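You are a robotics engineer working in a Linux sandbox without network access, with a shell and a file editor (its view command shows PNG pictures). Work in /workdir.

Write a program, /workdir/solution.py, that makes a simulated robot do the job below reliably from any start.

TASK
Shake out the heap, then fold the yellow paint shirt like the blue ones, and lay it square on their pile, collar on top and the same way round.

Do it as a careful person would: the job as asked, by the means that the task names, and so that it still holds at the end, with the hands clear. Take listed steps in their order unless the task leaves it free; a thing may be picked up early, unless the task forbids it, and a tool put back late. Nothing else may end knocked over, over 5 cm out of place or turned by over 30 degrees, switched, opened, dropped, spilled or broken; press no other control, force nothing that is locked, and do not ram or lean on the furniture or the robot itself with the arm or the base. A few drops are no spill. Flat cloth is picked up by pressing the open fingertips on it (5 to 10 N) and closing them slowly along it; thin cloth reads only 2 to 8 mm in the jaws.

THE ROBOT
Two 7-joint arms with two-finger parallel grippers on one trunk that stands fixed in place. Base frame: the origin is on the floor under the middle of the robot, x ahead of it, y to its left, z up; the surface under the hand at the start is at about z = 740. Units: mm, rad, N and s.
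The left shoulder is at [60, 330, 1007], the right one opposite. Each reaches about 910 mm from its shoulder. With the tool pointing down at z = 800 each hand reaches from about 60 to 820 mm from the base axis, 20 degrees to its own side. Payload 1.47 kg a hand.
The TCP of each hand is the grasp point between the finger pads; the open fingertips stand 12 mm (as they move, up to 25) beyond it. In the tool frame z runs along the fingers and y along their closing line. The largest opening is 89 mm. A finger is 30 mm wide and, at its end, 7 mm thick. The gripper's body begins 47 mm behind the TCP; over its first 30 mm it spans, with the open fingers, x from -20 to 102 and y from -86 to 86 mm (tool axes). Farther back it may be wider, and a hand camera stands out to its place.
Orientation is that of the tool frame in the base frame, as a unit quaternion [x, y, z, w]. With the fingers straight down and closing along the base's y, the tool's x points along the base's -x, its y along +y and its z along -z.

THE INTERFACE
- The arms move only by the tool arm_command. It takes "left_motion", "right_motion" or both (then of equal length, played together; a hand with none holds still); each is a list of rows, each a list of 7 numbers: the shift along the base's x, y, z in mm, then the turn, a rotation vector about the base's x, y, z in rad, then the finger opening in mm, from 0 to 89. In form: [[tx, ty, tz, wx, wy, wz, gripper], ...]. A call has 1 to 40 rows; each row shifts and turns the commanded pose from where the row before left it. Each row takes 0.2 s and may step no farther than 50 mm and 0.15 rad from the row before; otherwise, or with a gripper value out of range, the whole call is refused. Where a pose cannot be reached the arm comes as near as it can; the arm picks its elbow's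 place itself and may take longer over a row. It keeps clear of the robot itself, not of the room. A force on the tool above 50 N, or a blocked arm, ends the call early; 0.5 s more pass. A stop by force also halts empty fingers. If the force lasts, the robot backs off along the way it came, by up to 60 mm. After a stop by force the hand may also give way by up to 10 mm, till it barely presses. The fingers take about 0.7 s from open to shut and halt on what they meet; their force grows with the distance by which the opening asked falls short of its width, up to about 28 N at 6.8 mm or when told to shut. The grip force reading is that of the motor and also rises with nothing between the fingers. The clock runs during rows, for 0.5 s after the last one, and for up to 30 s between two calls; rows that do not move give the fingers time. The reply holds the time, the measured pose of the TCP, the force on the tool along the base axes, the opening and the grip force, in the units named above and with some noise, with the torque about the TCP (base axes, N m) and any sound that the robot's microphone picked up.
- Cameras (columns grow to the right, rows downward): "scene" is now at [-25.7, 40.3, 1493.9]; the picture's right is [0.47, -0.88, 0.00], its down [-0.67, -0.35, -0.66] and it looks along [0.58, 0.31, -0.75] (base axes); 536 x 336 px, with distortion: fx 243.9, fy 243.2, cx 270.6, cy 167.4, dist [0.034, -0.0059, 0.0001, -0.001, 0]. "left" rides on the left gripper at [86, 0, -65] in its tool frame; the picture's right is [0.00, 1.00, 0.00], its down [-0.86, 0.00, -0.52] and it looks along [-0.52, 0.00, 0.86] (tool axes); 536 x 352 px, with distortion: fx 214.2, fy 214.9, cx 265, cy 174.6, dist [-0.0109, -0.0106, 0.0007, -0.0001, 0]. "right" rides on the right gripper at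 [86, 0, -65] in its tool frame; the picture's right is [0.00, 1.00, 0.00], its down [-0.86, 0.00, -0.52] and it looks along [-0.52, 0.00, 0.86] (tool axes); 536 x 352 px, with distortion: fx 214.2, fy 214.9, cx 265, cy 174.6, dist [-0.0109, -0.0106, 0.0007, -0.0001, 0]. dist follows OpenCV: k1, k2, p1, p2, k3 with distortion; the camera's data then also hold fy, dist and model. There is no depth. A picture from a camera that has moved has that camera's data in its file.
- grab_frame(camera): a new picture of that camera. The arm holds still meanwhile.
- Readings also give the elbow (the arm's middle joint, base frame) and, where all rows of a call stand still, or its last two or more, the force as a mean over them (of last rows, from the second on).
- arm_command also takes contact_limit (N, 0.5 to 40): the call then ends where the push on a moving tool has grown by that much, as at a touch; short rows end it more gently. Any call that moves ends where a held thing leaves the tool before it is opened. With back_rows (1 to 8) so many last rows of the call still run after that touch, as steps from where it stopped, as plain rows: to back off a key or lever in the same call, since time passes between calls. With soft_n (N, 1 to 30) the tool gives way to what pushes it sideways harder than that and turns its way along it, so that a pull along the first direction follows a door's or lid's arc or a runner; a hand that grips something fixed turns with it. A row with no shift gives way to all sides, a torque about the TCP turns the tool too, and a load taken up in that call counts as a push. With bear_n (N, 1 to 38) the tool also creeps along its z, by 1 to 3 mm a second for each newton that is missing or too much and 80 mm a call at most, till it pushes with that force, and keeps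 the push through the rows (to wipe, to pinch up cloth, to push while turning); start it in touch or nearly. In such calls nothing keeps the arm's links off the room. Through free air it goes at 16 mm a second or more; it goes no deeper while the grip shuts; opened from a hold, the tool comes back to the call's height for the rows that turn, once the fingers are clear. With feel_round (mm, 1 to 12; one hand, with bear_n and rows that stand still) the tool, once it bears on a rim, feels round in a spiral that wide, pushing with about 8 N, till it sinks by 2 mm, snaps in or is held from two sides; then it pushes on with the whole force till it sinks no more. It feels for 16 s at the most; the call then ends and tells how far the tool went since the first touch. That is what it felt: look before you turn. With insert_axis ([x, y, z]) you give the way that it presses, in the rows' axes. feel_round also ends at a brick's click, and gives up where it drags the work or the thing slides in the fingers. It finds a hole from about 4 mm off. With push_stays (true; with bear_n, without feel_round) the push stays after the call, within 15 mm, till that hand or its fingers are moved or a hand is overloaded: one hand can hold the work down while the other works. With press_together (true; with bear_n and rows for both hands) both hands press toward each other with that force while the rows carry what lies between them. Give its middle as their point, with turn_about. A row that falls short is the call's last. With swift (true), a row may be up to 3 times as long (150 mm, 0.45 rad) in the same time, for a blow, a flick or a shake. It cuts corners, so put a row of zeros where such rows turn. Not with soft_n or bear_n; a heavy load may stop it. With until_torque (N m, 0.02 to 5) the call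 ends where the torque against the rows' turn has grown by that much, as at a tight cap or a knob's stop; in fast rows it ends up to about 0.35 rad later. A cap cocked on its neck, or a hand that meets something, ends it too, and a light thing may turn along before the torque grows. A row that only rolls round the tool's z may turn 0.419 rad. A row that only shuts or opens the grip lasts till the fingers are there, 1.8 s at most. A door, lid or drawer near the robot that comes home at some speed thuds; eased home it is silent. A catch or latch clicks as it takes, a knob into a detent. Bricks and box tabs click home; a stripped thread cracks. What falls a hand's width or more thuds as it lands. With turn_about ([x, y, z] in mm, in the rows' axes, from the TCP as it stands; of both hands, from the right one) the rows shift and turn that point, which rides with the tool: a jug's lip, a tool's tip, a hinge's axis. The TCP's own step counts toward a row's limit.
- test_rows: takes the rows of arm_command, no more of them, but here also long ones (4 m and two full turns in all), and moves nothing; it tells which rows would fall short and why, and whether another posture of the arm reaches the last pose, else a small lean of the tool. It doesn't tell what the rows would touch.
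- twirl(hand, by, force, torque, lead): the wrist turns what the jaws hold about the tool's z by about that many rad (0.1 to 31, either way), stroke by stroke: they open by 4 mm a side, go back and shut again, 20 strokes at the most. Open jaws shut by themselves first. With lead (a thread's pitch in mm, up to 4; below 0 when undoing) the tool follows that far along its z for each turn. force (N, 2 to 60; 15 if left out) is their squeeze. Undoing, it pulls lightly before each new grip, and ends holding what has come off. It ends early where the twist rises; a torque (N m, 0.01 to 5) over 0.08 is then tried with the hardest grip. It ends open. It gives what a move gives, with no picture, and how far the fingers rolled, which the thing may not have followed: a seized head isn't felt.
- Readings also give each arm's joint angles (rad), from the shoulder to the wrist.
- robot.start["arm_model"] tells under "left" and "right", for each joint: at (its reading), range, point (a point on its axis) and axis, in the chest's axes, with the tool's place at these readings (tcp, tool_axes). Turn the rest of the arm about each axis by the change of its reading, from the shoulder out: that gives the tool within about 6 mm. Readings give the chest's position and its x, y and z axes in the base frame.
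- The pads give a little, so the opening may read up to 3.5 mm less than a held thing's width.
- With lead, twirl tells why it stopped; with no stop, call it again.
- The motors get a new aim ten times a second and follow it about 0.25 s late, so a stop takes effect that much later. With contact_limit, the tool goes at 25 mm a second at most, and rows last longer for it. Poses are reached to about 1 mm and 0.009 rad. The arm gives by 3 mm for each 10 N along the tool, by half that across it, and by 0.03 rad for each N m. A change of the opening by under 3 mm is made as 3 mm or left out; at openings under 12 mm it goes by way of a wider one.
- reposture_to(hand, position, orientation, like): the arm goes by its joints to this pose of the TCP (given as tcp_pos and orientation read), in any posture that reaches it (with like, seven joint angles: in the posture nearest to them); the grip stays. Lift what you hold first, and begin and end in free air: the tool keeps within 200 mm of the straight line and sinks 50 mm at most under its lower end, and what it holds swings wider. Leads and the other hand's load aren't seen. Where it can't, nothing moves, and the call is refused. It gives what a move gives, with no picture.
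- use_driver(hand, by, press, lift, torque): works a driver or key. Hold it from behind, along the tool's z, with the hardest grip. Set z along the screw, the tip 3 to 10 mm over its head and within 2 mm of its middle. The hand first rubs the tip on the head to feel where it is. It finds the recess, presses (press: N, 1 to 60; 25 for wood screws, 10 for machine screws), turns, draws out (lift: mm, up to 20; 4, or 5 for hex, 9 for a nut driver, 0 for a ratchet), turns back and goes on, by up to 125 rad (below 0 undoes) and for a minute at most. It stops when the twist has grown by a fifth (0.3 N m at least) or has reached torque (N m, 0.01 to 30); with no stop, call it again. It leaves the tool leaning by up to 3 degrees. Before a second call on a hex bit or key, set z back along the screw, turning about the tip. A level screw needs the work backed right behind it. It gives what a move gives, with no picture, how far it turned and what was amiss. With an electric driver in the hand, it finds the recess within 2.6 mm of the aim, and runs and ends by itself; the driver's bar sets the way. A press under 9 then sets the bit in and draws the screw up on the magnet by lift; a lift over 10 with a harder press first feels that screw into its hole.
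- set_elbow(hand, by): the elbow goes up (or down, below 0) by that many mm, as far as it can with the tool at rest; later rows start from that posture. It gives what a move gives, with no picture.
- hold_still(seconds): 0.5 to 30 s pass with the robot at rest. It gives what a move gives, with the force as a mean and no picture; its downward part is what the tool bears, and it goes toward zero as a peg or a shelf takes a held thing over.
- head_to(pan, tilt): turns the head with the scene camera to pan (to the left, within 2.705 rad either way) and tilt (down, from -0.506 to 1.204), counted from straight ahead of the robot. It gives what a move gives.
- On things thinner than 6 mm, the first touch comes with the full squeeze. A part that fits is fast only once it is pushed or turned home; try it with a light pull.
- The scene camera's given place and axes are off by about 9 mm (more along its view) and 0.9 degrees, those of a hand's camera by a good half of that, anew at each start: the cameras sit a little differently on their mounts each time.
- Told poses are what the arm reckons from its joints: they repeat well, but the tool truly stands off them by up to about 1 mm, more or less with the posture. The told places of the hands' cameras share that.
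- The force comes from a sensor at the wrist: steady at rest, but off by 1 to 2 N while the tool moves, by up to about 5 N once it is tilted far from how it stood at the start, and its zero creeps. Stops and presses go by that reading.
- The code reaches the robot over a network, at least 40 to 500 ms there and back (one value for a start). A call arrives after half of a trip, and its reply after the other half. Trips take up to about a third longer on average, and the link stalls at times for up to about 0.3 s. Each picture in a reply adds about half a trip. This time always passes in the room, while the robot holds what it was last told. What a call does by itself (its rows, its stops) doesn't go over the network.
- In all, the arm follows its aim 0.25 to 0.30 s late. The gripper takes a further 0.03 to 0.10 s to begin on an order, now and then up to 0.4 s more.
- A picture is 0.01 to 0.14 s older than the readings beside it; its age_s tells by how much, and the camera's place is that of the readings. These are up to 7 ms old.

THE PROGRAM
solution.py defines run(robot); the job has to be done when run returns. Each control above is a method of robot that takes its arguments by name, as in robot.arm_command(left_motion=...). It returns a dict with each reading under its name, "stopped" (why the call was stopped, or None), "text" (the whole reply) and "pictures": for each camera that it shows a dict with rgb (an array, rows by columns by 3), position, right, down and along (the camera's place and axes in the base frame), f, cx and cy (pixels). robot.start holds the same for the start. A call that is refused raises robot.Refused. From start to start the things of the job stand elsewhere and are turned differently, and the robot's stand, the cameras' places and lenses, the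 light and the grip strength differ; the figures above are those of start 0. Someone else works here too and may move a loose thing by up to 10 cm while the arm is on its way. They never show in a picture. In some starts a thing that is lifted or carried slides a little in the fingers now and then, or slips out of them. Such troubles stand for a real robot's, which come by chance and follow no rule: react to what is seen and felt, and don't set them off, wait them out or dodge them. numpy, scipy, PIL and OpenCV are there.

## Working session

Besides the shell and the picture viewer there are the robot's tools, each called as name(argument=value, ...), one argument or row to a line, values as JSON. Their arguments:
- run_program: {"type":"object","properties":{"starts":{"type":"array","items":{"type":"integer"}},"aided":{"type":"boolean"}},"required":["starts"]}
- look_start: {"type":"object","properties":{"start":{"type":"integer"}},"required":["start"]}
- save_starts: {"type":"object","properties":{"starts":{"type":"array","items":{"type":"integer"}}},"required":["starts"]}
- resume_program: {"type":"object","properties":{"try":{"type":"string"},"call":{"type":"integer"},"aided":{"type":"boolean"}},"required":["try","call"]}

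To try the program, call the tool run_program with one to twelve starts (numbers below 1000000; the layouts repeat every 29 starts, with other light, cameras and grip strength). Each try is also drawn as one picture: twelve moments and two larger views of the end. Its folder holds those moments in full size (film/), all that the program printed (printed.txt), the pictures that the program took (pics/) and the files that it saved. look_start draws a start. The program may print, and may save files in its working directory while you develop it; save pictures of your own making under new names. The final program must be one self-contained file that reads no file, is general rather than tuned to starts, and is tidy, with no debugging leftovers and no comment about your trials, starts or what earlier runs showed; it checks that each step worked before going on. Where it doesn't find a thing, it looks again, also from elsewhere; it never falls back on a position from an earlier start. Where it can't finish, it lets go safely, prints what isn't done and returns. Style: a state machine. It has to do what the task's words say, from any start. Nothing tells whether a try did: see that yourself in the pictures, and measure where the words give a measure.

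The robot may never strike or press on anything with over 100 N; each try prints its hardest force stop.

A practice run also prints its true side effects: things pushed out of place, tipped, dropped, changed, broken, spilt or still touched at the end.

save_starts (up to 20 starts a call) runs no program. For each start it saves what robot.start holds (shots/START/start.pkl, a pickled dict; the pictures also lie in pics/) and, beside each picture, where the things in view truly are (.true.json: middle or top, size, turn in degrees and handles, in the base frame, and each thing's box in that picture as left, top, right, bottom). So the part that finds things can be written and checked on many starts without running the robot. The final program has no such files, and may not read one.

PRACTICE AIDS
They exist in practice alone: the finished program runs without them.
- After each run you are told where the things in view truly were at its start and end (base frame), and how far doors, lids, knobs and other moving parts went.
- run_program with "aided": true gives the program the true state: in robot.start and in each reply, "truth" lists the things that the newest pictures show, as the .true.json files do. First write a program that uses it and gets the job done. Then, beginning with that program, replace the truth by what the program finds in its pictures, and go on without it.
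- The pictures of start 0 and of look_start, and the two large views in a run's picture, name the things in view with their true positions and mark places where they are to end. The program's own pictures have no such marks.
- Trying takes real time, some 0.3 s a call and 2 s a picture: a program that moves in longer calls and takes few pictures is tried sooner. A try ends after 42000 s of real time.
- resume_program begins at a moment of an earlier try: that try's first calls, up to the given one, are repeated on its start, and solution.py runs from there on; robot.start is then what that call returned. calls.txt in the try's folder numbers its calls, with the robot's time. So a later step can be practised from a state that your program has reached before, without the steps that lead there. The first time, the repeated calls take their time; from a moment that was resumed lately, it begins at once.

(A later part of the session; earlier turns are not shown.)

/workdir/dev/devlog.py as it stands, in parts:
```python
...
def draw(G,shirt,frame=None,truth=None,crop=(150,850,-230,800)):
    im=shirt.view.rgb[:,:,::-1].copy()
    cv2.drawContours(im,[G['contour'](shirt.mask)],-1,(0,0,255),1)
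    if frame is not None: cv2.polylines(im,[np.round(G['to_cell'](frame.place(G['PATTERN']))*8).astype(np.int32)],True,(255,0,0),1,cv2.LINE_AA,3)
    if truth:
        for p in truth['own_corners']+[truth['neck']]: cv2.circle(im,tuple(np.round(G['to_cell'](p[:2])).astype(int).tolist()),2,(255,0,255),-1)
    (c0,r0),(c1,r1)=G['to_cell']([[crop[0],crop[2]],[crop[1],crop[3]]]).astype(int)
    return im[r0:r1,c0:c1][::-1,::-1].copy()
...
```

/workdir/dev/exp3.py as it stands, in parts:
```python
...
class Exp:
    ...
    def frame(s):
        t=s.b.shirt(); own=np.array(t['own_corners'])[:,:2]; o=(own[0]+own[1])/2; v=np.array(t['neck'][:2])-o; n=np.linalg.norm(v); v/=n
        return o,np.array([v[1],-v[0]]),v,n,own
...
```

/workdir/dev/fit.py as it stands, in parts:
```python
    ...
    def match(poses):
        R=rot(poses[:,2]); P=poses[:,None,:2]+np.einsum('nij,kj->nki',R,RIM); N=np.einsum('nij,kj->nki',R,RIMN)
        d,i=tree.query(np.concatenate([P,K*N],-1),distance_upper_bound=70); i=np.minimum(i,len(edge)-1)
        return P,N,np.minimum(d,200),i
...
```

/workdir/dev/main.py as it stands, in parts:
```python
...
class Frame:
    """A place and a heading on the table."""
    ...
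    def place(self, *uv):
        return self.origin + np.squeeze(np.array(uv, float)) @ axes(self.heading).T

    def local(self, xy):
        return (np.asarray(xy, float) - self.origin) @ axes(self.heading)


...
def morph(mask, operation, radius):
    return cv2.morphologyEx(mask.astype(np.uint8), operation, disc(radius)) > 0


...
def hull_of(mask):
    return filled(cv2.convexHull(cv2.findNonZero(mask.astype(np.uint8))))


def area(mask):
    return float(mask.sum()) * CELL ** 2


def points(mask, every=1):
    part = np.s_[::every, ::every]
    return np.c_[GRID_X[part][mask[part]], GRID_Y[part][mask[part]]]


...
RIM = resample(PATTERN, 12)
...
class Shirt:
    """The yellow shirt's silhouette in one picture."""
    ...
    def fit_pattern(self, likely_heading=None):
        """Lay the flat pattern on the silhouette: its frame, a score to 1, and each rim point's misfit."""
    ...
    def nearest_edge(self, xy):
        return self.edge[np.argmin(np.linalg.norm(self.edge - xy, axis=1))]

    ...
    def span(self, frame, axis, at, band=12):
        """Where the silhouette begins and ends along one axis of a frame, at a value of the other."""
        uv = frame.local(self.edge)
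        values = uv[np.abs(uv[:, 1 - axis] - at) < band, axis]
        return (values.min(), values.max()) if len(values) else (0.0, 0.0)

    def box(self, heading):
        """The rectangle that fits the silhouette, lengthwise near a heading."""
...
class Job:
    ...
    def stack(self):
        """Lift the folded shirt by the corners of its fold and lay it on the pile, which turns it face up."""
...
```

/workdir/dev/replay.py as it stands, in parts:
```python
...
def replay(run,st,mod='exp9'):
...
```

```bash
cd /workdir && cat dev/l18.py | head -60; cat dev/ctx.py; cat dev/tv.py
```

```text
from lays import *
A=[c for c in lays(sys.argv[1]) if measure(c)]
f=lambda v:' '.join('%4.0f'%x for x in v)
for c in A:
    c['grip']=int([n for n in c['notes'] if n.startswith('grip')][0][5:]); d=[n for n in c['notes'] if n.startswith('drop')]; c['drop']=int(d[0][5:]) if d else -1
if __name__=='__main__':
  print('id     drop sag far dL span | hang neck | hang sleeve | landed hem | sleeve | neck | near | shares')
  for c in sorted([c for c in A if c['grip']<200],key=lambda c:(c['drop'],c['sag'],c['st'])):
    print('%3d:%-2d %s %2d %2d %3.0f %3.0f %3.0f|%s|%s|%s|%s|%s|%s|%s %s'%(c['st'],c['k'],'uD'[1-c['up']],c['drop'],c['sag'],c['far'],c['dL'],c['span'],f(c['hneck']),f(c['hsl']),f(c['fhem']),f(c['fsl']),f(c['fneck']),f(c['near'][[0,2,4]]),' '.join('%.0f'%min(9,x*10) for x in c['shares']),'FLAT'*c['flat']))
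  for st in sorted({c['st'] for c in A}): print(st,' '.join('%d%s%s%s'%(c['k'],'S' if c['grip']<200 else 't','u' if c['up'] else 'D','*'*c['flat']) for c in A if c['st']==st))
"""A Job standing at top picture n of an aided run, with the present code."""
import sys,glob,re,ast,pickle; sys.path[:0]=['/workdir/dev']
import numpy as np,cv2
from geo import load_pic
import main as N, devlog
_c={}
def job(run,st,n):
    d=f'/workdir/runs/{run}_start{st}'
    if d not in _c:
        pics=sorted(glob.glob(d+'/pics/*left.png')); L=open(d+'/detail.txt').read().split('\n')
        T=ast.literal_eval([l for l in L if l.startswith('##  table')][0][10:]); err=N.find_mount_error([load_pic(pics[0]),load_pic(pics[1])],T['front'])
        t=N.Table(T['front']); t.update(N.remounted(load_pic(pics[1]),err)); at={}; call=0; lays=[]; extra=0
        for l in L:
            m=re.match(r'\[(\d+)\]',l)
            if m: call=int(m.group(1))
            m=re.match(r'##  (lay_by_side|smooth|lay_by_ends|shake)$',l)
            if m: lays=[] if m.group(1)=='shake' else lays+[m.group(1)]
            if l=='##  pick_up': extra+=1
            m=re.match(r'## <(\d+)>',l)
            if m: at[int(m.group(1))]=(extra,lays)
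        _c[d]=pics,err,t,at
    pics,err,t,at=_c[d]; call,lays=at[n]
    f=[pics[n+1+call]]
    K=N.Job.__new__(N.Job); K.table=t; K.extra_depth=0; K.lifts=3; K.picture=N.remounted(load_pic(f[0]),err); K.shirt=N.Shirt(K.picture)
    K.lays=[getattr(K,l) for l in lays if hasattr(K,l)]; K.look_at_shirt=lambda *a:K.shirt; K.grasps=None
    class A: reading={'clock':0}
    K.arms=A; end=t.spot(np.clip(350-t.front,40,60),0); K.laid_line=N.Frame(end,N.rad(70)); K.truth=pickle.load(open(d+f'/truth_{n:02d}.pkl','rb'))
    return K
if __name__=='__main__':
  for st,n in ((159,2),(159,12),(159,13),(159,16),(164,8),(168,4),(168,5),(172,16)):
    K=job('017',st,n); K.frame,score,_=K.shirt.fit_pattern(); f=K.frame; T=K.table
    for side in (1,-1):
        hem=f.place(N.HEM_GRIP*[side,1]); tip=f.place(N.SLEEVE_GRIP*[side,1])
        if hem[1]>f.origin[1]: continue
        g=N.plan_grasp('right',hem,f.heading,None,N.wrap(N.rad(80)-f.heading)); l=N.plan_grasp('left',tip,f.heading,None,N.wrap(N.rad(80)-f.heading))
        print(st,n,'score %.2f head %.0f'%(score,np.degrees(f.heading)),'hem',hem.round(),'r %.0f'%N.length(hem-N.SHOULDER['right'][:2]),bool(g),T.has_room(g),'tip',tip.round(),bool(l),T.has_room(l),'off %.0f'%N.length(K.shirt.nearest_edge(f.place(N.SLEEVE_TIP*[side,1]))-f.place(N.SLEEVE_TIP*[side,1])),'spread',round(T.spread_from),round(T.basket_side),T.front)
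"""usage: RUN cols start:n,n,n ..."""
import sys,cv2,numpy as np
run,cols=sys.argv[1],int(sys.argv[2]); ims=[]
for a in sys.argv[3:]:
    st,ns=a.split(':')
    for n in ns.split(','):
        im=cv2.imread(f'/workdir/runs/{run}_start{st}/top_{int(n):02d}.png')[60:320,10:330]
        k=min(1600/cols/im.shape[1],1.5); im=cv2.resize(im,None,fx=k,fy=k,interpolation=cv2.INTER_AREA)
        cv2.putText(im,f'{st}:{n}',(3,14),0,.5,(0,0,0),1,cv2.LINE_AA); ims.append(im)
ims+=[ims[0]*0]*(-len(ims)%cols); cv2.imwrite('/workdir/dev/v.png',np.vstack([np.hstack(ims[i:i+cols]) for i in range(0,len(ims),cols)]))
```

```bash
cd /workdir && ls runs/018_start181 runs/018_start181/pics | head -60; cat dev/devlog.py
```

```text
runs/018_start181:
calls.txt
detail.txt
film
film.png
pics
printed.txt
scene_014.png
scene_023.png
scene_033.png
scene_043.png
scene_054.png
scene_064.png
scene_074.png
scene_084.png
scene_094.png
scene_117.png
scene_119.png
scene_123.png
solution.py
top_01.png
top_02.png
top_03.png
top_04.png
top_05.png
top_06.png
top_07.png
top_08.png
top_09.png
top_10.png
top_11.png
top_12.png
top_13.png
top_14.png
truth_01.pkl
truth_02.pkl
truth_03.pkl
truth_04.pkl
truth_05.pkl
truth_06.pkl
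truth_07.pkl
truth_08.pkl
truth_09.pkl
truth_10.pkl
truth_11.pkl
truth_12.pkl
truth_13.pkl
truth_14.pkl

runs/018_start181/pics:
000_left.json
000_left.png
000_right.json
000_right.png
000_scene.json
000_scene.png
002_left.json
002_left.png
012_left.json
012_left.png
import json,time,sys,traceback,pickle
import numpy as np, cv2
S={}
def which_start(st):
    import os,re
    m=re.search(r'start(\d+)',os.getcwd()); return int(m.group(1)) if m else -1
def out(*a):
    with open('detail.txt','a') as f: print(*a,file=f)
def shirt_truth(r):
    for t in r.get('truth') or []:
        if 'yellow' in t['name']: return t
def draw(G,shirt,frame=None,truth=None,crop=(150,850,-230,800)):
    im=shirt.view.rgb[:,:,::-1].copy()
    cv2.drawContours(im,[G['contour'](shirt.mask)],-1,(0,0,255),1)
    if frame is not None: cv2.polylines(im,[np.round(G['to_cell'](frame.place(G['PATTERN']))*8).astype(np.int32)],True,(255,0,0),1,cv2.LINE_AA,3)
    if truth:
        for p in truth['own_corners']+[truth['neck']]: cv2.circle(im,tuple(np.round(G['to_cell'](p[:2])).astype(int).tolist()),2,(255,0,255),-1)
    (c0,r0),(c1,r1)=G['to_cell']([[crop[0],crop[2]],[crop[1],crop[3]]]).astype(int)
    return im[r0:r1,c0:c1][::-1,::-1].copy()
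class Logged:
    def __init__(s,robot): s._r=robot; s.start=robot.start; s.Refused=robot.Refused; s.n=0; s.t0=time.time(); s.truth=shirt_truth(robot.start); s.clock=0
    def __getattr__(s,name):
        f=getattr(s._r,name)
        def call(**kw):
            r=f(**kw); s.n+=1; s.truth=shirt_truth(r) or s.truth
            if 'clock' in r:
                s.clock=r['clock']; who=[h for h in('left','right') if h+'_motion' in kw]
                out(f"[{s.n}] {sys._getframe(2).f_code.co_name} real {time.time()-s.t0:.0f} clock {r['clock']} rows {len(kw[who[0]+'_motion']) if who else 0} {(r['stopped'] or '')[:60]}")
                for h in who: out('     ',h[0],r[h+'_tcp_pos'],'F',r[h+'_wrist_force'],'w',r[h+'_width'],r[h+'_grip_force'],'q',np.round(r[h+'_joint angles'],2).tolist())
                t=s.truth
                if t: out('      own',np.array(t['own_corners']).astype(int).tolist(),'neck',t['neck'],'open',t['lies_open'],'top',t['top_z'])
            return r
        return call
def attach(robot,G):
    r=Logged(robot); S.update(r=r,k=0,seq=[])
    try:
        import importlib,variants; importlib.reload(variants); variants.choose(which_start(robot.start),G['V'],robot)
    except ImportError: pass
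    out('V',G['V'])
    def note(*a,shirt=None,frame=None,scene=False):
        if shirt is not None:
            S['k']+=1; cv2.imwrite(f"top_{S['k']:02d}.png",draw(G,shirt,frame,r.truth))
            pickle.dump(r.truth,open(f"truth_{S['k']:02d}.pkl",'wb'))
        if scene and G['V'].get('scene',1): cv2.imwrite(f"scene_{r.n:03d}.png",r.grab_frame(camera='scene')['pictures']['scene']['rgb'][:,:,::-1])
        out('##',f"<{S['k']}>" if shirt is not None else '',*a)
        if len(a)==1 and ' ' not in a[0] and a[0]!='assess': S['seq'].append(a[0])
    G['note']=note
    return r
def finish(): print(' '.join(S['seq']))
```

```bash
cd /workdir && python - <<'E'
import cv2,numpy as np,glob
ims=[]
for st,ns in ((181,(10,11,12,13)),(188,(10,11,12,13))):
    for n in ns:
        im=cv2.imread(f'runs/018_start{st}/top_{n:02d}.png')
        if n==13: im=im[130:350,280:500]
        else: im=im[80:330,60:360] 
        im=cv2.resize(im,(400,int(400*im.shape[0]/im.shape[1])),interpolation=cv2.INTER_CUBIC)
        c=np.zeros((400,400,3),np.uint8); c[:im.shape[0]]=im[:400]; cv2.putText(c,f'{st}:{n}',(3,14),0,.5,(0,0,255),1); ims.append(c)
cv2.imwrite('dev/v.png',np.vstack([np.hstack(ims[:4]),np.hstack(ims[4:])]))
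E
cat dev/lays.py | head -50
```

```text
import sys,glob,re,ast,numpy as np
def lays(run):
  for d in sorted(glob.glob(f'/workdir/runs/{run}_start*')):
    cur=None; n=0; T=None
    for l in open(d+'/detail.txt'):
        if l.startswith('##  table'): T=ast.literal_eval(l[10:])
        m=re.match(r'##  (lay_by_side|smooth|lay_by_ends|shake|recover)$',l.strip())
        if m:
            n=n+1 if m.group(1)=='lay_by_side' else n if m.group(1)=='smooth' else 0
            cur=dict(st=int(d.split('start')[1]),run=run,calls=[],n=n,T=T,sag=0,prev=locals().get('last'),notes=[]) if m.group(1)=='lay_by_side' else None
        if l.startswith('##  shares'):
            sh=[np.array(x.split(),float) for x in re.findall(r'\[([^\]]*)\]',l)]
        m=re.match(r'## <(\d+)> score (\S+) area (\d+) print (\d+) heading (\S+)',l)
        if m:
            last=dict(k=int(m.group(1)),score=float(m.group(2)),area=int(m.group(3)),up=int(m.group(4))>400,heading=int(m.group(5)),flat='FLAT' in l,shares=sh[0],near=sh[1])
            if cur: cur.update(last); yield cur
            cur=None
        if cur is None: continue
        if l.startswith('##  '): cur['notes'].append(l[4:].strip())
        m=re.match(r'##  sag (\d+)',l)
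        if m: cur['sag']=int(m.group(1))
        m=re.match(r'\[\d+\] (\S+)',l)
        if m: cur['calls'].append(dict(name=m.group(1)))
        m=re.match(r'\s+([lr]) (\[[^\]]*\])',l)
        if m and cur['calls']: cur['calls'][-1][m.group(1)]=np.array(ast.literal_eval(m.group(2)))
        m=re.match(r'\s+own (\[\[.*\]\]) neck (\[[^\]]*\])',l)
        if m and cur['calls']: cur['calls'][-1].update(own=np.array(ast.literal_eval(m.group(1)),float),neck=np.array(ast.literal_eval(m.group(2))))
def measure(c):
    H=[x for x in c['calls'] if x['name']=='hold_up' and 'own' in x]; Ls=[x for x in c['calls'] if x['name']=='lay_by_side' and 'own' in x]
    if len(H)<2 or len(Ls)<2: return None
    h=H[-1]; o=h['own']; sl=2+int(np.argmin(np.linalg.norm(o[2:]-h['l'],axis=1))); hm=int(np.argmin(np.linalg.norm(o[:2]-h['r'],axis=1)))
    e=(h['l']-h['r'])[:2]; e/=np.linalg.norm(e); nrm=np.array([e[1],-e[0]])
    rel=lambda p,ref:np.array([(p-ref)[:2]@nrm,(p-ref)[:2]@e,(p-ref)[2]])
    T=c['T']; g=np.array([max(T['front']+135,385),T['fold_from']+12]); a=np.radians(88); U=np.array([[np.sin(a),-np.cos(a)],[np.cos(a),np.sin(a)]])
    f=Ls[0]; loc=lambda p:U@(p[:2]-g)
    c.update(dL=np.linalg.norm(o[sl]-h['l']),dR=np.linalg.norm(o[hm]-h['r']),span=np.linalg.norm(h['l']-h['r']),hneck=rel(h['neck'],h['l']),hsl=rel(o[5-sl],h['l']),hhem=rel(o[1-hm],h['r']),
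      far=loc(h['r'])[0]+30,fsl=loc(f['own'][5-sl]),fhem=loc(f['own'][1-hm]),fneck=loc(f['neck']),same=(sl+hm==3))
    return c
if __name__=='__main__':
    A=[c for r in sys.argv[1:] for c in lays(r) if measure(c) and c['same'] and c['n']>1]
    f=lambda v:' '.join('%4.0f'%x for x in v)
    print('id      face sag far dL span | hang neck(n,e,z) | hang sleeve | landed hem | sleeve | neck | near')
    for c in sorted(A,key=lambda c:(c['up'],c['hneck'][0])):
        print('%3d:%-2d %s %2d %3.0f %3.0f %3.0f |%s |%s |%s |%s |%s |%s %s'%(c['st'],c['k'],'uD'[1-c['up']],c['sag'],c['far'],c['dL'],c['span'],f(c['hneck']),f(c['hsl']),f(c['fhem']),f(c['fsl']),f(c['fneck']),f(c['near'][[0,4]]),'FLAT'*c['flat']))
```

View /workdir/dev/v.png

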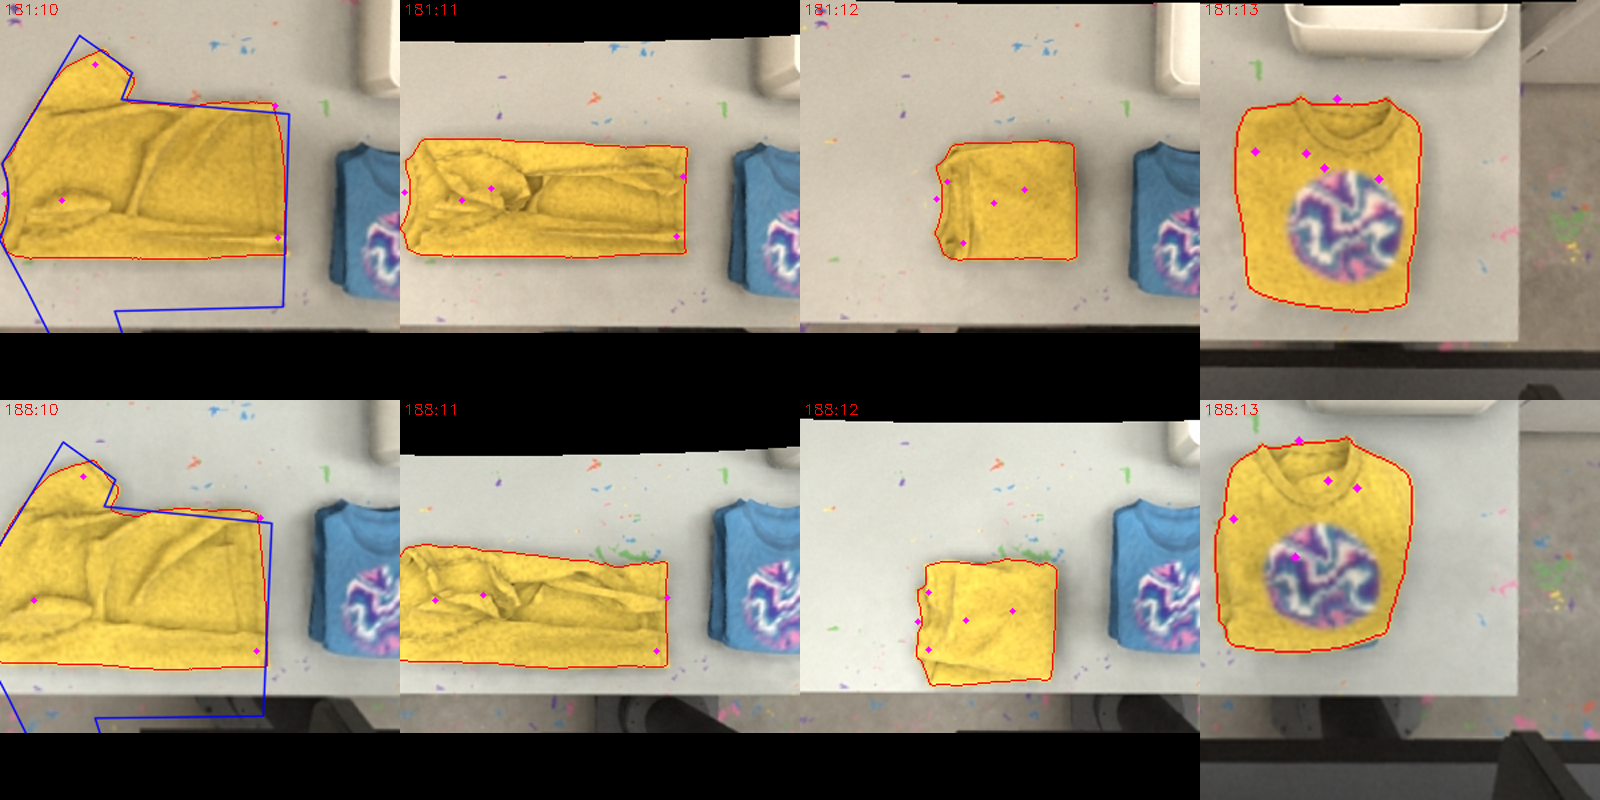

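```bash
cd /workdir && cat > dev/face.py <<'E'
import sys,glob,re,pickle,numpy as np
from lays import *
rows=[]
for run in ('011','017','018'):
  for d in sorted(glob.glob(f'/workdir/runs/{run}_start*')):
    prev=None; last=None; seq=[]
    for l in open(d+'/detail.txt'):
        m=re.match(r'##  (lay_by_side|smooth|lay_by_ends|shake|recover)$',l.strip())
        if m: last=m.group(1)
        m=re.match(r'## <(\d+)> score (\S+) area (\d+) print (\d+) heading (\S+)',l)
        if m and last=='lay_by_side':
            t=pickle.load(open(d+'/truth_%02d.pkl'%int(m.group(1)),'rb')); o=np.array(t['own_corners'])
            far=0 if o[0,0]>o[1,0] else 1
            seq.append('%s:%s%d(%s)%s'%(m.group(1),'AB'[far],int(m.group(4)),m.group(2)[1:],'*'*('FLAT' in l)))
        elif m: seq.append('.')
        m=re.match(r'## <\d+> (stacked|strip|parcel) (\d+ x \d+ bulge \d+)',l)
        if m: seq.append('[%s %s]'%(m.group(1)[:3],m.group(2).replace(' x ','x').replace(' bulge ','b')))
    if run!='011': print(d.split('/')[-1][:3],d.split('start')[1],' '.join(seq))
E
cd dev && python face.py
```

```text
017 145 . . 3:B2068(.48)* 4:A0(.41) . 6:B1552(.47)* 7:A0(.56)* [str 165x426b9] [par 176x216b4] [sta 170x224b8] . . . 14:B1264(.38) 15:A0(.52)* 16:B2804(.48) 17:A0(.57)* [str 169x420b13] [par 176x214b7] [sta 183x233b4]
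017 146 . . 3:B732(.29) 4:A0(.38) . 6:B2004(.55)* 7:A0(.47)* [str 170x423b15] [par 169x211b6] [sta 199x222b10] . . 13:A0(.40) . 15:B1048(.37) 16:B0(.42) 17:B1700(.30) 18:A0(.39) . 20:B1212(.35)
017 149 . . 3:B1256(.34) 4:A0(.44) 5:B2092(.54)* 6:A0(.44) . 8:B1880(.48)* 9:A0(.43) . 11:B1980(.57)* 12:A0(.45)* [str 176x414b14] [par 188x219b2] [sta 201x226b5] . . . . 20:A0(.35)
017 152 . . 3:B972(.42) 4:A0(.49)* 5:B1472(.29) 6:A0(.54) 7:B1764(.38) 8:A0(.38) . 10:B1272(.40) 11:A0(.42) . [str 173x411b18] [par 186x223b6] . . . . . .
017 156 . . 3:B1852(.38) 4:A0(.55) 5:B3064(.43) 6:A0(.53)* [str 165x426b11] [par 173x226b4] [sta 171x244b6] . . . . 14:B0(.35) . 16:A0(.42) 17:B2276(.53)* 18:A0(.50)* [str 174x420b6] [par 182x223b4] [sta 206x237b6]
017 159 . . . . . 6:A0(.33) . 8:B2440(.40) . . . . . . . . . 18:B0(.34) 19:A0(.36)
017 162 . . 3:B2716(.38) 4:A0(.31) . 6:B468(.31) 7:A0(.25) . 9:B1364(.30) 10:A0(.31) . 12:B1444(.38) 13:A0(.37) . . . . 18:A0(.23) . . .
017 164 . . 3:A2916(.24) . . . . . . . 11:B476(.26) 12:A0(.29) . 14:B404(.28) 15:A0(.42) . 17:B2160(.36) 18:A0(.38) . 20:B1900(.33)
017 168 . . . . . . . 8:A0(.51) 9:B1972(.43) 10:A0(.48) . 12:B1768(.39) 13:A0(.40) . 15:B1824(.50)* 16:A0(.39) . 18:B0(.49) . .
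017 171 . . 3:B1584(.37) 4:A0(.45)* 5:B1876(.27) 6:A0(.44) . 8:B1152(.30) 9:A0(.47) . 11:B1212(.31) 12:A0(.50) . . . . 17:A0(.24) . 19:B104(.44)
017 172 . . 3:B2464(.50)* 4:A0(.46) 5:B1852(.53)* 6:A0(.40) . 8:B416(.32) 9:A0(.28) . 11:B584(.45) 12:A0(.39) . . . . . .
017 173 . . 3:B276(.34) . 5:A0(.56)* 6:B1836(.45)* 7:A0(.34) . 9:B0(.46) . 11:A0(.55)* [str 172x417b9] [par 176x206b4] [sta 178x224b2] . . . . 19:A0(.41) . 21:B1788(.49)* 22:A0(.37)
018 174 . . 3:B40(.38) 4:A0(.58)* 5:B2492(.58)* 6:A0(.56)* 7:B1716(.34) 8:A0(.50)* 9:B1728(.37) 10:A0(.48)* [str 162x426b4] [par 170x217b4] [sta 176x238b8]
018 175 . . 3:B1456(.43) 4:A0(.42) 5:B1660(.42) 6:A0(.47)* 7:B420(.44) 8:A0(.49)* 9:B1284(.28) 10:A0(.44) 11:B2376(.39) 12:A0(.36) 13:B1316(.30) 14:A0(.45)
018 178 . . 3:B2476(.53)* 4:A0(.55)* 5:B2336(.41) 6:A0(.45) 7:B148(.46) 8:A0(.48) 9:B44(.52) 10:A0(.45) 11:B0(.40) 12:A0(.32) 13:B96(.31)
018 181 . . 3:B0(.33) 4:A0(.40) 5:B2372(.47) 6:A0(.52)* 7:B1808(.46) 8:A0(.51)* 9:B1832(.42) 10:A0(.48)* [str 172x426b3] [par 174x212b4] [sta 192x232b7] .
018 186 . . 3:B4412(.45) 4:A0(.35) 5:B2216(.48)* 6:A0(.51)* 7:B1360(.36) 8:A0(.55)* 9:B2048(.27) 10:A0(.47) 11:B1916(.36) 12:A0(.36) 13:B568(.49) 14:A0(.51)* [str 174x429b10] [par 182x217b3] [sta 197x236b4]
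018 188 . . 3:B1984(.43) 4:A0(.50)* 5:B1464(.46) 6:A0(.37) 7:B252(.41) 8:A0(.44)* 9:B1208(.34) 10:A0(.42)* [str 168x423b6] [par 181x210b5] [sta 204x241b4] . .
018 191 . . 3:B1932(.36) 4:A0(.49)* 5:B1720(.33) 6:A0(.49) 7:B1644(.33) 8:A0(.30) 9:B0(.36) 10:A0(.34) 11:B1184(.35) 12:A0(.33) 13:B1676(.39)
018 193 . . 3:B3048(.58) 4:A0(.58)* 5:B2156(.56)* 6:A0(.50) 7:B88(.53) 8:A0(.56)* 9:B1772(.43)* 10:A0(.51)* [str 176x434b4] [par 178x222b2] [sta 190x237b4]
018 197 . . 3:B2620(.52) 4:A0(.56)* 5:B1232(.39) 6:A0(.40) 7:B724(.30) 8:A0(.41) 9:B2392(.42) 10:A0(.44) 11:B320(.43) 12:A0(.48)
018 200 . . 3:B1936(.53)* 4:A0(.54)* 5:B1696(.42) 6:A0(.46) 7:B304(.37) 8:A0(.39) 9:B0(.41) 10:A0(.39) 11:B668(.51) 12:A0(.39) 13:B276(.36)
018 201 . . 3:B1456(.43) 4:A0(.45) 5:B3216(.50)* 6:A0(.46) 7:B860(.36) 8:A0(.41) 9:B0(.47) 10:A0(.35) 11:B0(.36) 12:A0(.46) 13:B56(.46) 14:A0(.39)
018 211 . . 3:B1492(.30) 4:A0(.36) 5:B1176(.41) 6:A0(.51)* 7:B0(.34) 8:A0(.50)* 9:B1568(.34) 10:A0(.52)* [str 163x413b11] [par 170x206b4] [sta 175x222b7]
```

```bash
cd /workdir/dev && python tv.py 018 5 178:6,7,8,10,12 197:6,7,8,10,12 200:6,7,8,10,12 201:6,7,8,10,12
```

```text
(no output)
```

View /workdir/dev/v.png

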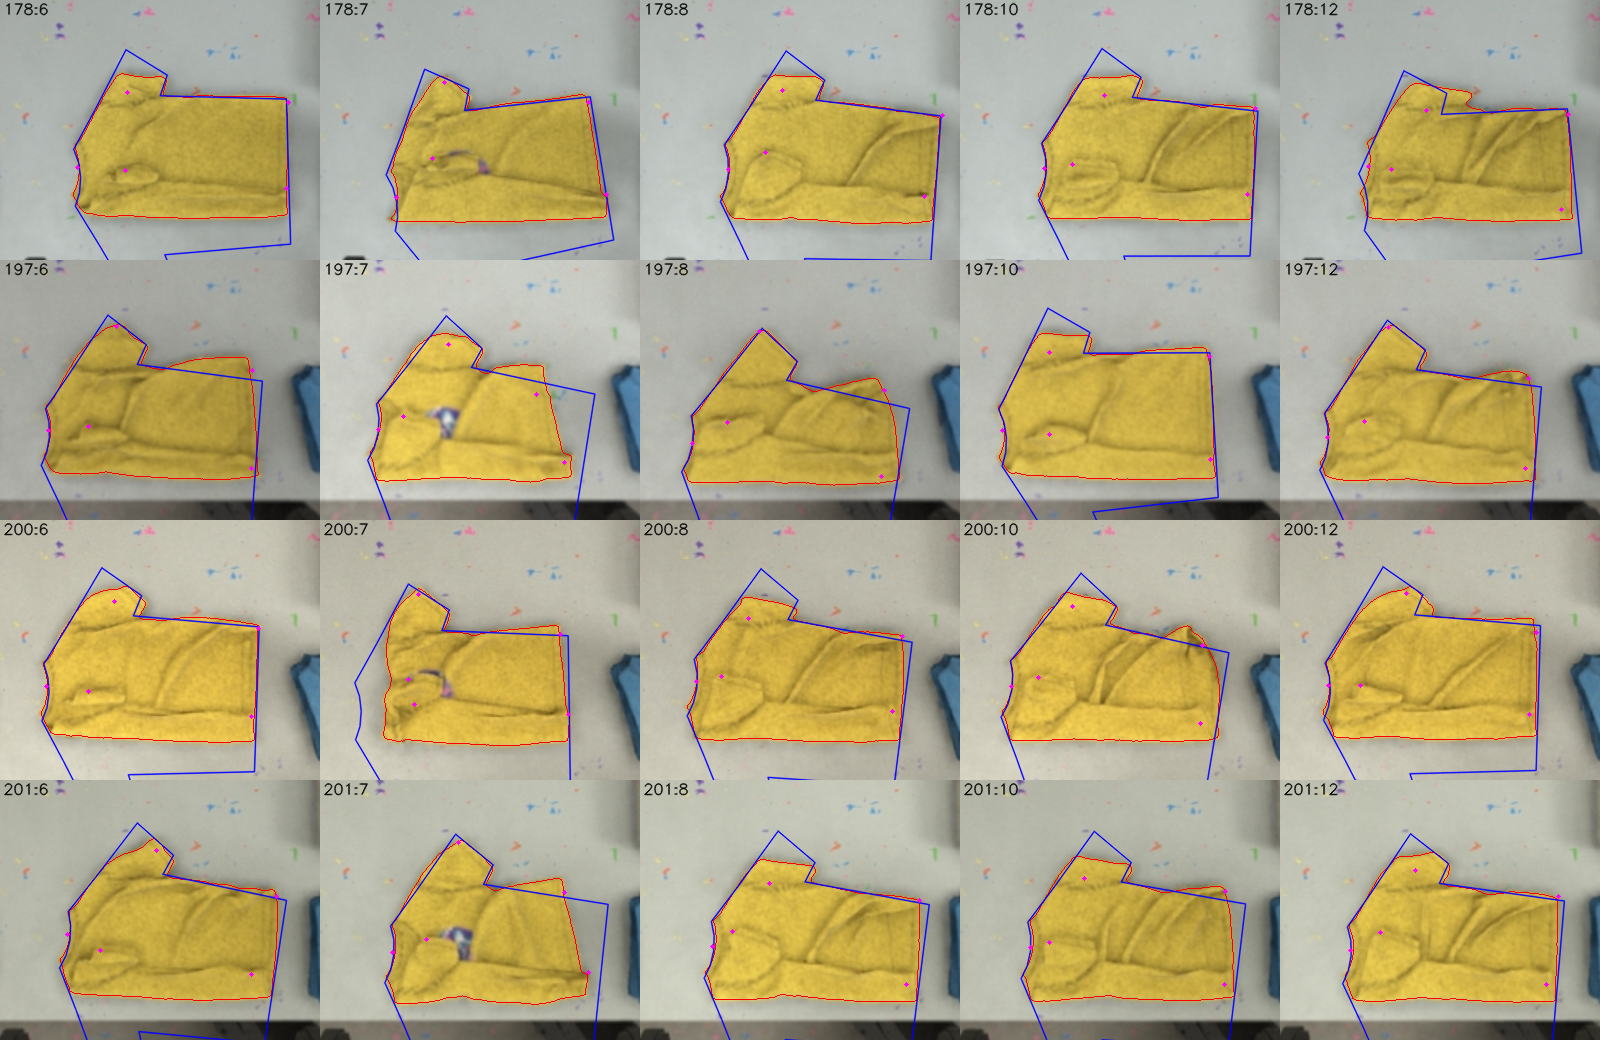

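```bash
cd /workdir/dev && cat replay.py | head -70; ls ../runs | grep -E "^01[1-6]" | tr '\n' ' '
```

```text
"""Replays the decisions of an unaided try on its recorded pictures. usage: RUN start [from to]"""
import sys,glob,pickle,importlib; sys.path[:0]=['/workdir/dev']
import numpy as np,cv2
from scipy.spatial.transform import Rotation as Rot
from geo import load_pic
import devlog
class End(Exception): pass
class Echo:
    class Refused(Exception): pass
    def __init__(s,st,pics):
        s.start=pickle.load(open(f'/workdir/shots/{st%29}/start.pkl','rb')); s.start['pictures']['left']=pics[0]; s.pics=pics; s.k=0
        s.r={k:v for k,v in s.start.items()}; s.r.update(stopped=None,text='',left_elbow=[0,0,1290],right_elbow=[0,0,1290])
    def arm_command(s,left_motion=None,right_motion=None,**kw):
        for h,m in (('left',left_motion),('right',right_motion)):
            if m is None: continue
            p=np.array(s.r[h+'_tcp_pos'],float); R=Rot.from_quat(s.r[h+'_orientation'])
            for row in m: p=p+row[:3]; R=Rot.from_rotvec(row[3:6])*R
            s.r[h+'_tcp_pos']=p.tolist(); s.r[h+'_orientation']=R.as_quat().tolist(); s.r[h+'_width']=max(4,m[-1][6])
        return dict(s.r)
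    def grab_frame(s,camera):
        s.k+=1
        if s.k>=len(s.pics): raise End
        return {'pictures':{camera:s.pics[s.k]}}
def replay(run,st,mod='exp9'):
    S=importlib.import_module(mod)
    pics=[load_pic(f) for f in sorted(glob.glob(f'/workdir/runs/{run}_start{st}/pics/*left.png'))]
    E=Echo(st,pics); J=S.Job(E); log=[]
    def note(*a,shirt=None,frame=None,scene=False):
        if not log or log[-1]['k']!=E.k: log.append(dict(k=E.k,notes=[],states=[],grasps=[]))
        e=log[-1]
        if shirt is not None: e.update(shirt=shirt,frame=frame,pic=J.picture,lays=[l.__name__ for l in J.lays])
        if len(a)==1 and ' ' not in a[0]:
            if a[0]!='assess': e['states'].append(a[0])
        elif a[0]!='span': e['notes'].append(a)
    S.note=note; S.print=lambda *a:None; pinch=J.arms.pinch
    def p2(*g,**k): log[-1]['grasps']=[(x.pose.hand,x.pose.tip[:2]+x.sweep*23) for x in g]; return pinch(*g,**k)
    J.arms.pinch=p2
    try: J.run()
    except End: pass
    return S,J,log
def tile(S,e,sc=.62):
    sh=e['shirt']; rgb=sh.view.rgb; sh.view.rgb=rgb.copy()
    for h,xy in e['grasps']: cv2.circle(sh.view.rgb,tuple(np.round(S.to_cell(xy)).astype(int).tolist()),6,(255,0,0) if h=='left' else (0,160,0),-1)
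    im=devlog.draw(vars(S),sh,e['frame'],None,crop=(180,780,120,850)); sh.view.rgb=rgb
    im=cv2.resize(im,None,fx=sc,fy=sc,interpolation=cv2.INTER_AREA)
    t=[n[0] for n in e['notes'] if n[0].startswith('score')]
    cv2.putText(im,f"{e['k']} {' '.join(x.replace('lay_by_','') for x in e['states'][:1])} {t[0][6:10] if t else ''} {sh.area/1000:.0f}k",(3,12),0,.42,(0,0,0),1,cv2.LINE_AA); return im
def montage(ims,n):
    ims=ims+[ims[0]*0]*(-len(ims)%n); cv2.imwrite('/workdir/dev/v.png',np.vstack([np.hstack(ims[i:i+n]) for i in range(0,len(ims),n)]))
if __name__=='__main__':
    S,J,log=replay(sys.argv[1],int(sys.argv[2]),{'016':'exp9'}.get(sys.argv[1],'main'))
    a,b=(map(int,sys.argv[3:5]) if len(sys.argv)>3 else (0,99))
    ab=dict(shake_out='O',shake='',lay_by_ends='e',lay_by_side='s',fold_far_side='F',fold_in_half='',stack='H',inspect='P',start_over='!',pick_up='u',give_up='X')
    print(sys.argv[2],''.join(ab.get(x,'?') for e in log for x in e['states']))
    montage([tile(S,e) for e in log if 'shirt' in e and a<=e['k']<=b],7)
011_start101 011_start102 011_start104 011_start105 011_start107 011_start110 011_start111 011_start113 011_start88 011_start94 011_start95 011_start96 012_start113 013_start113 014_start113 015_start113 016_start116 016_start118 016_start119 016_start120 016_start122 016_start126 016_start127 016_start128 016_start129 016_start130 016_start135 016_start144 
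```

```bash
cd /workdir/dev && cat > eg.py <<'E'
"""Collects the laid state, strip, parcel and stack of every end-game."""
import sys,glob,re,pickle; sys.path[:0]=['/workdir/dev']
import numpy as np
import main as N, ctx, replay
out=[]
for run in ('017','018'):
  for d in sorted(glob.glob(f'/workdir/runs/{run}_start*')):
    st=int(d.split('start')[1]); L=open(d+'/detail.txt').read().split('\n'); cur=None; k=0
    for l in L:
        m=re.match(r'## <(\d+)> (\w+)',l)
        if m:
            k=int(m.group(1))
            if m.group(2)=='score': cur=None
            elif cur is not None:
                K=ctx.job(run,st,k); cur[m.group(2)]=K.picture; cur['pile']=K.table.pile
        if l=='##  fold_far_side':
            K=ctx.job(run,st,k); cur=dict(id=f'{st}:{k}',laid=K.picture); out.append(cur)
for d in sorted(glob.glob('/workdir/runs/016_start*')):
    st=int(d.split('start')[1]); S,J,log=replay.replay('016',st); cur=None
    for e in log:
        if 'shirt' not in e: continue
        kind=[n[0].split()[0] for n in e['notes'] if n[0].split()[0] in('score','strip','parcel','stacked')][0]
        if kind=='score':
            cur=None
            if 'fold_far_side' in e['states']: cur=dict(id=f"{st}:{e['k']}",laid=e['pic'],pile=J.table.pile); out.append(cur)
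        elif cur is not None: cur[kind]=e['pic']
for c in out:
    if 'pile' in c: c['pile']=(c['pile'].origin,c['pile'].heading)
pickle.dump(out,open('eg.pkl','wb')); print(len(out))
E
time python eg.py
cat > eg2.py <<'E'
import pickle,numpy as np,cv2, main as N
def feats(sh,f):
    near=np.array([-sh.span(f,0,l)[0] for l in (40,130,220,300,360)]); far=np.array([sh.span(f,0,l)[1] for l in (40,130,200)])
    hem=np.array([sh.span(f,1,u,5)[0] for u in (-65,-20,30,75,115)])
    ns=np.polyfit([40,130,220,300,360],near,1)[0]; hs=np.polyfit([-65,-20,30,75,115],hem,1)[0]
    uv=f.local(np.stack([N.GRID_X,N.GRID_Y],-1)); reg=(uv[...,0]>-20)&(uv[...,0]<120)&(uv[...,1]>45)&(uv[...,1]<235)&N.morph(sh.mask,cv2.MORPH_ERODE,10)
    g=np.log(sh.view.rgb[...,:2].astype(np.float32).mean(-1)+1); hp=cv2.GaussianBlur(g,(0,0),1.3)-cv2.GaussianBlur(g,(0,0),5)
    return dict(near=near,far=far,hem=hem,skew=np.degrees(hs-ns),ns=np.degrees(ns),tex=1000*hp[reg].std(),tip=f.local(sh.nearest_edge(f.place(N.SLEEVE_TIP))))
if __name__=='__main__':
  F=lambda v:' '.join('%3.0f'%x for x in v)
  print('id     score skew ns tex| near | far | tip | strip far edge (30,210,300,370) | W L b | parcel | stack W L b fill edges askew printoff')
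  for c in pickle.load(open('eg.pkl','rb')):
    sh=N.Shirt(c['laid']); f,score,mis=sh.fit_pattern(N.LAID_HEADING); x=feats(sh,f)
    s='%-7s %.2f %3.0f %2.0f %2.0f|%s|%s|%s|'%(c['id'],score,x['skew'],x['ns'],x['tex'],F(x['near'][::2]),F(x['far'][::2]),F(x['tip']))
    if 'strip' in c:
        t=N.Shirt(c['strip'],N.TABLE+10); b=t.box(f.heading); s+=F([t.span(f,0,v)[1] for v in (30,210,300,360)])+'|'+F(b[1:4])+'|'
        if 'parcel' in c: s+=F(N.Shirt(c['parcel'],N.TABLE+14).box(b.frame.heading)[1:4])+'|'
    if 'stacked' in c:
        P=N.Frame(*c['pile']); t=N.Shirt(c['stacked'],N.TABLE+54); b=t.box(P.heading); o=P.local(t.edge); eo=np.abs(np.r_[o.min(0)+N.FOLDED/2,o.max(0)-N.FOLDED/2]).max()
        po=b.frame.local(N.points(N.hull_of(t.ink)).mean(0))[0] if t.ink.any() else 99; ask=np.degrees(b.frame.heading-P.heading)
        ok=max(*np.abs([b.width,b.length]-N.FOLDED),eo)<20.5 and abs(ask)<6 and b.bulge<12.3 and b.fill>.89 and abs(po)<18
        s+=F(b[1:4])+' %.2f '%b.fill+F([eo,ask,po])+' OK'*int(ok)
    print(s)
E
python eg2.py
```

```text
29
id     score skew ns tex| near | far | tip | strip far edge (30,210,300,370) | W L b | parcel | stack W L b fill edges askew printoff
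145:7   0.56  -3  1 29| 82  86  90|152 157|245 313| 74  89  98 101|165 426   9|176 216   4|170 224   8 0.96  15  -4   9 OK
145:17  0.57  -2  2 27| 84  87  98|151 158|244 311| 80  89  92  92|169 420  13|176 214   7|183 233   4 0.94   9  -3   6 OK
146:7   0.47  -2  0 24| 82  82  83|150 159|230 296| 92  93  95 105|170 423  15|169 211   6|199 222  10 0.93  21  -0  14
149:12  0.45  -1 -1 20| 94  88  92|152 155|227 297| 86  98 102 100|176 414  14|188 219   2|201 226   5 0.94   9  -1  -1 OK
152:12  0.47  -3  3 49| 72  69  90|139 165|238 317|106  99 100 105|173 411  18|186 223   6|
156:6   0.53  -3  4 22| 72  81  94|153 154|232 302| 89  93  93  93|165 426  11|173 226   4|171 244   6 0.95  13  -4   4 OK
156:18  0.50  -0  1 29| 79  80  87|159 155|241 314| 93  97 103 101|174 420   6|182 223   4|206 237   6 0.90  16   1  26
173:11  0.55  -3  1 30| 77  77  86|150 158|238 311| 92  99  99  99|172 417   9|176 206   4|178 224   2 0.94   5  -3  13 OK
174:10  0.48  -1  2 49| 72  80  85|152 157|216 323| 80  93  91  90|162 426   4|170 217   4|176 238   8 0.94   7   1   5 OK
181:10  0.48   2  2 37| 68  80  82|162 155|222 305| 96  96  98  96|172 426   3|174 212   4|192 232   7 0.96  16   3  19
186:14  0.51  -1  3 28| 78  89  95|164 154|241 312| 89  92  98 101|174 429  10|182 217   3|197 236   4 0.94  12  -2  13 OK
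188:10  0.42   4  1 42| 73  81  81|163 151|218 302| 85  89  96  97|168 423   6|181 210   5|204 241   4 0.89  21  -7  16
193:10  0.51   3  0 27| 84  89  86|164 154|240 310| 90  94 100 102|176 434   4|178 222   2|190 237   4 0.93   8  -0  14 OK
211:10  0.52  -4  3 39| 67  71  86|151 156|245 315| 91  99 100 100|163 413  11|170 206   4|175 222   7 0.94   3  -0  12 OK
118:5   0.53   0 -0 22| 89  88  90|155 152|238 306| 71  88  93  94|167 425   6|172 219   2|186 230   9 0.95   8  -0   8 OK
119:5   0.54   2  1 26| 82  81  87|152 155|243 314| 94  97 101  99|174 420   7|178 214   8|190 223  10 0.96  10  -2  10 OK
120:5   0.55   2 -0 28| 82  78  81|152 154|242 312| 84  88  94  97|164 420   5|176 214  13|190 228  13 0.93  11  -1  18
120:35  0.45  -2  1 37| 78  79  88|156 154|240 307| 88 100  98  98|171 406  12|180 209   3|180 227   6 0.95  10  -2   7 OK
122:5   0.57  -2  0 18| 90  89  94|150 156|245 315| 67  81  89  95|164 425   8|171 212   3|172 223   6 0.98   9  -3  -2 OK
126:5   0.57  -3  1 15| 87  91  96|150 156|245 315| 74  84  87  88|170 424  13|175 213   3|186 227   6 0.96   8  -3  -2 OK
127:6   0.54  -1  2 41| 82  82  92|156 156|241 311| 82  90  95  94|166 424  12|181 225   5|186 250   6 0.93  11  -2   9
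127:32  0.56   1  1 28| 89  87  95|151 157|245 314| 76  89  94  95|172 426  11|178 221   4|185 235   6 0.95   6   1   3 OK
128:5   0.58  -2  1 19| 97  92 103|152 153|247 313| 75  86  85  83|171 432   8|176 222   2|185 238   5 0.93   9  -3  -1 OK
129:5   0.53   1  0 28| 86  78  87|151 152|244 312| 83  92  96  96|166 418   8|172 217   3|183 239  10 0.93   6  -3  11 OK
130:9   0.48   5 -1 27| 91  84  85|151 154|228 304| 85  92  99  99|170 421  10|182 220   8|198 240  11 0.92  18  -4  22
135:7   0.55   0  1 31| 88  88  95|156 155|241 313| 87  88  94  92|170 423   9|178 208   3|184 223   5 0.95  17  -2   2 OK
135:16  0.47   8 -3 27| 96  85  82|154 147|234 306| 86  93  98 101|173 418  12|176 213   3|184 231   3 0.95   6  -1   9 OK
144:7   0.49   4  3 43| 72  81  90|164 154|243 312| 91  96  99  97|169 427   7|179 218   5|191 242   9 0.92  20  -6  12 OK
144:29  0.56  -3 -0 26| 88  84  87|152 156|243 314| 74  88  91  91|164 431   8|170 216   2|176 229   8 0.96  11  -3   6 OK
real	2m8.474s
user	2m7.776s
sys	0m3.146s
```

```bash
cd /workdir/dev && cat > st.py <<'E'
"""Collects every in-place face-down state of 016-018."""
import sys,glob,re,pickle; sys.path[:0]=['/workdir/dev']
import numpy as np
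import main as N, ctx, replay
from multiprocessing import Pool
def aided(d):
    run=d.split('/')[-1][:3]; st=int(d.split('start')[1]); out=[]; last=None; grip=222
    for l in open(d+'/detail.txt'):
        m=re.match(r'##  (lay_by_side|smooth|lay_by_ends|shake|recover)$',l.strip())
        if m: last=m.group(1)
        m=re.match(r'##  grip (\d+)',l)
        if m: grip=int(m.group(1))
        m=re.match(r'## <(\d+)> score (\S+) area (\d+) print (\d+) heading (\S+)',l)
        if m and last=='lay_by_side': out.append(dict(id=f'{st}:{m.group(1)}',run=run,grip=grip,pic=ctx.job(run,st,int(m.group(1))).picture))
    return out
def unaided(d):
    st=int(d.split('start')[1]); S,J,log=replay.replay('016',st)
    return [dict(id=f"{st}:{e['k']}",run='016',grip=222,pic=e['pic']) for e in log if 'shirt' in e and e['frame'] is not None and e['lays'][-1:]==['lay_by_side']]
def work(d):
    R=(unaided if '016_' in d else aided)(d)
    for c in R:
        sh=N.Shirt(c['pic']); f,c['score'],c['misfit']=sh.fit_pattern(N.LAID_HEADING); c['frame']=(f.origin,f.heading); c['ink']=N.area(sh.ink)
    return R
if __name__=='__main__':
    with Pool(4) as p: out=sum(p.map(work,sorted(glob.glob('/workdir/runs/01[678]_start*'))),[])
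    pickle.dump(out,open('st.pkl','wb')); print(len(out))
E
nproc; time python st.py
```

```text
2
278
real	2m20.093s
user	4m21.982s
sys	0m6.381s
```

```bash
cd /workdir/dev && cat > st2.py <<'E'
import pickle,sys,numpy as np,cv2, main as N, devlog
from eg2 import feats
A=pickle.load(open('st.pkl','rb')); u,v=N.RIM.T; ims=[]
F=lambda x:' '.join('%3.0f'%a for a in x)
for c in A:
    if c['ink']>20 or c['score']<.36: continue
    f=N.Frame(*c['frame']); m=c['misfit']
    parts=(u>-70)&(v<5),(u>100)&(v<225),(u>150)&(v>=225),(u>-60)&(v>375),(u>150)&(u<195)&(v>=225)
    s=np.array([(m[p]<20).mean() for p in parts]); t=np.array([(m[p]<12).mean() for p in parts])
    if min(s[[0,1,3]])<=.7 or s[2]>.7: continue
    sh=N.Shirt(c['pic']); x=feats(sh,f); near=x['near']
    ok=np.abs(near-88.5).max()<24 and abs(near.mean()-88.5)<16 and np.ptp(near)<32
    print('%-7s %d %.2f'%(c['id'],c['grip'],c['score']),F(s*10),'|',F(t*10),'| near',F(near[::2]),'ok'*int(ok),'skew %.0f tex %.0f'%(x['skew'],x['tex']),'tip',F(x['tip']),'reach %.0f'%sh.span(f,0,300)[1])
    if ok:
        im=devlog.draw(vars(N),sh,f)[60:320,10:330]; im=cv2.resize(im,None,fx=.83,fy=.83,interpolation=cv2.INTER_AREA); cv2.putText(im,c['id'],(3,14),0,.5,(0,0,0),1,cv2.LINE_AA); ims.append(im)
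ims+=[ims[0]*0]*(-len(ims)%6); cv2.imwrite('v.png',np.vstack([np.hstack(ims[i:i+6]) for i in range(0,len(ims),6)]))
E
python st2.py
```

```text
178:6   178 0.45  10  10   6  10  10 |  10  10   5   9  10 | near  90  88  80 ok skew -0 tex 20 tip 206 326 reach 201
178:8   222 0.48  10  10   7  10  10 |  10  10   5  10  10 | near  74  81  89 ok skew -3 tex 43 tip 204 320 reach 204
178:10  222 0.45  10  10   5  10  10 |  10  10   5  10   9 | near  75  82  90 ok skew -1 tex 42 tip 195 314 reach 197
193:6   178 0.50  10  10   7  10  10 |  10  10   6  10  10 | near  96  93  85 ok skew -1 tex 17 tip 210 300 reach 213
197:10  178 0.44  10  10   5  10  10 |   9  10   4   9  10 | near 105  95  80 ok skew 3 tex 17 tip 203 323 reach 201
200:6   178 0.46  10  10   7  10  10 |  10  10   4  10   7 | near  87  88  86 ok skew 0 tex 27 tip 208 313 reach 211
200:8   222 0.39   9  10   5  10  10 |   7   7   3   9   8 | near  60  81  99  skew -15 tex 41 tip 193 319 reach 193
200:12  178 0.39  10  10   4  10   5 |   8   8   2   9   3 | near  80  90  92 ok skew -0 tex 35 tip 202 305 reach 205
201:6   178 0.46   9   9   7  10  10 |   6   7   5  10   8 | near  61  89 102  skew -14 tex 30 tip 221 289 reach 221
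201:8   222 0.41   9  10   5  10  10 |   6   7   4  10   9 | near  57  69  93  skew -22 tex 45 tip 193 326 reach 193
```

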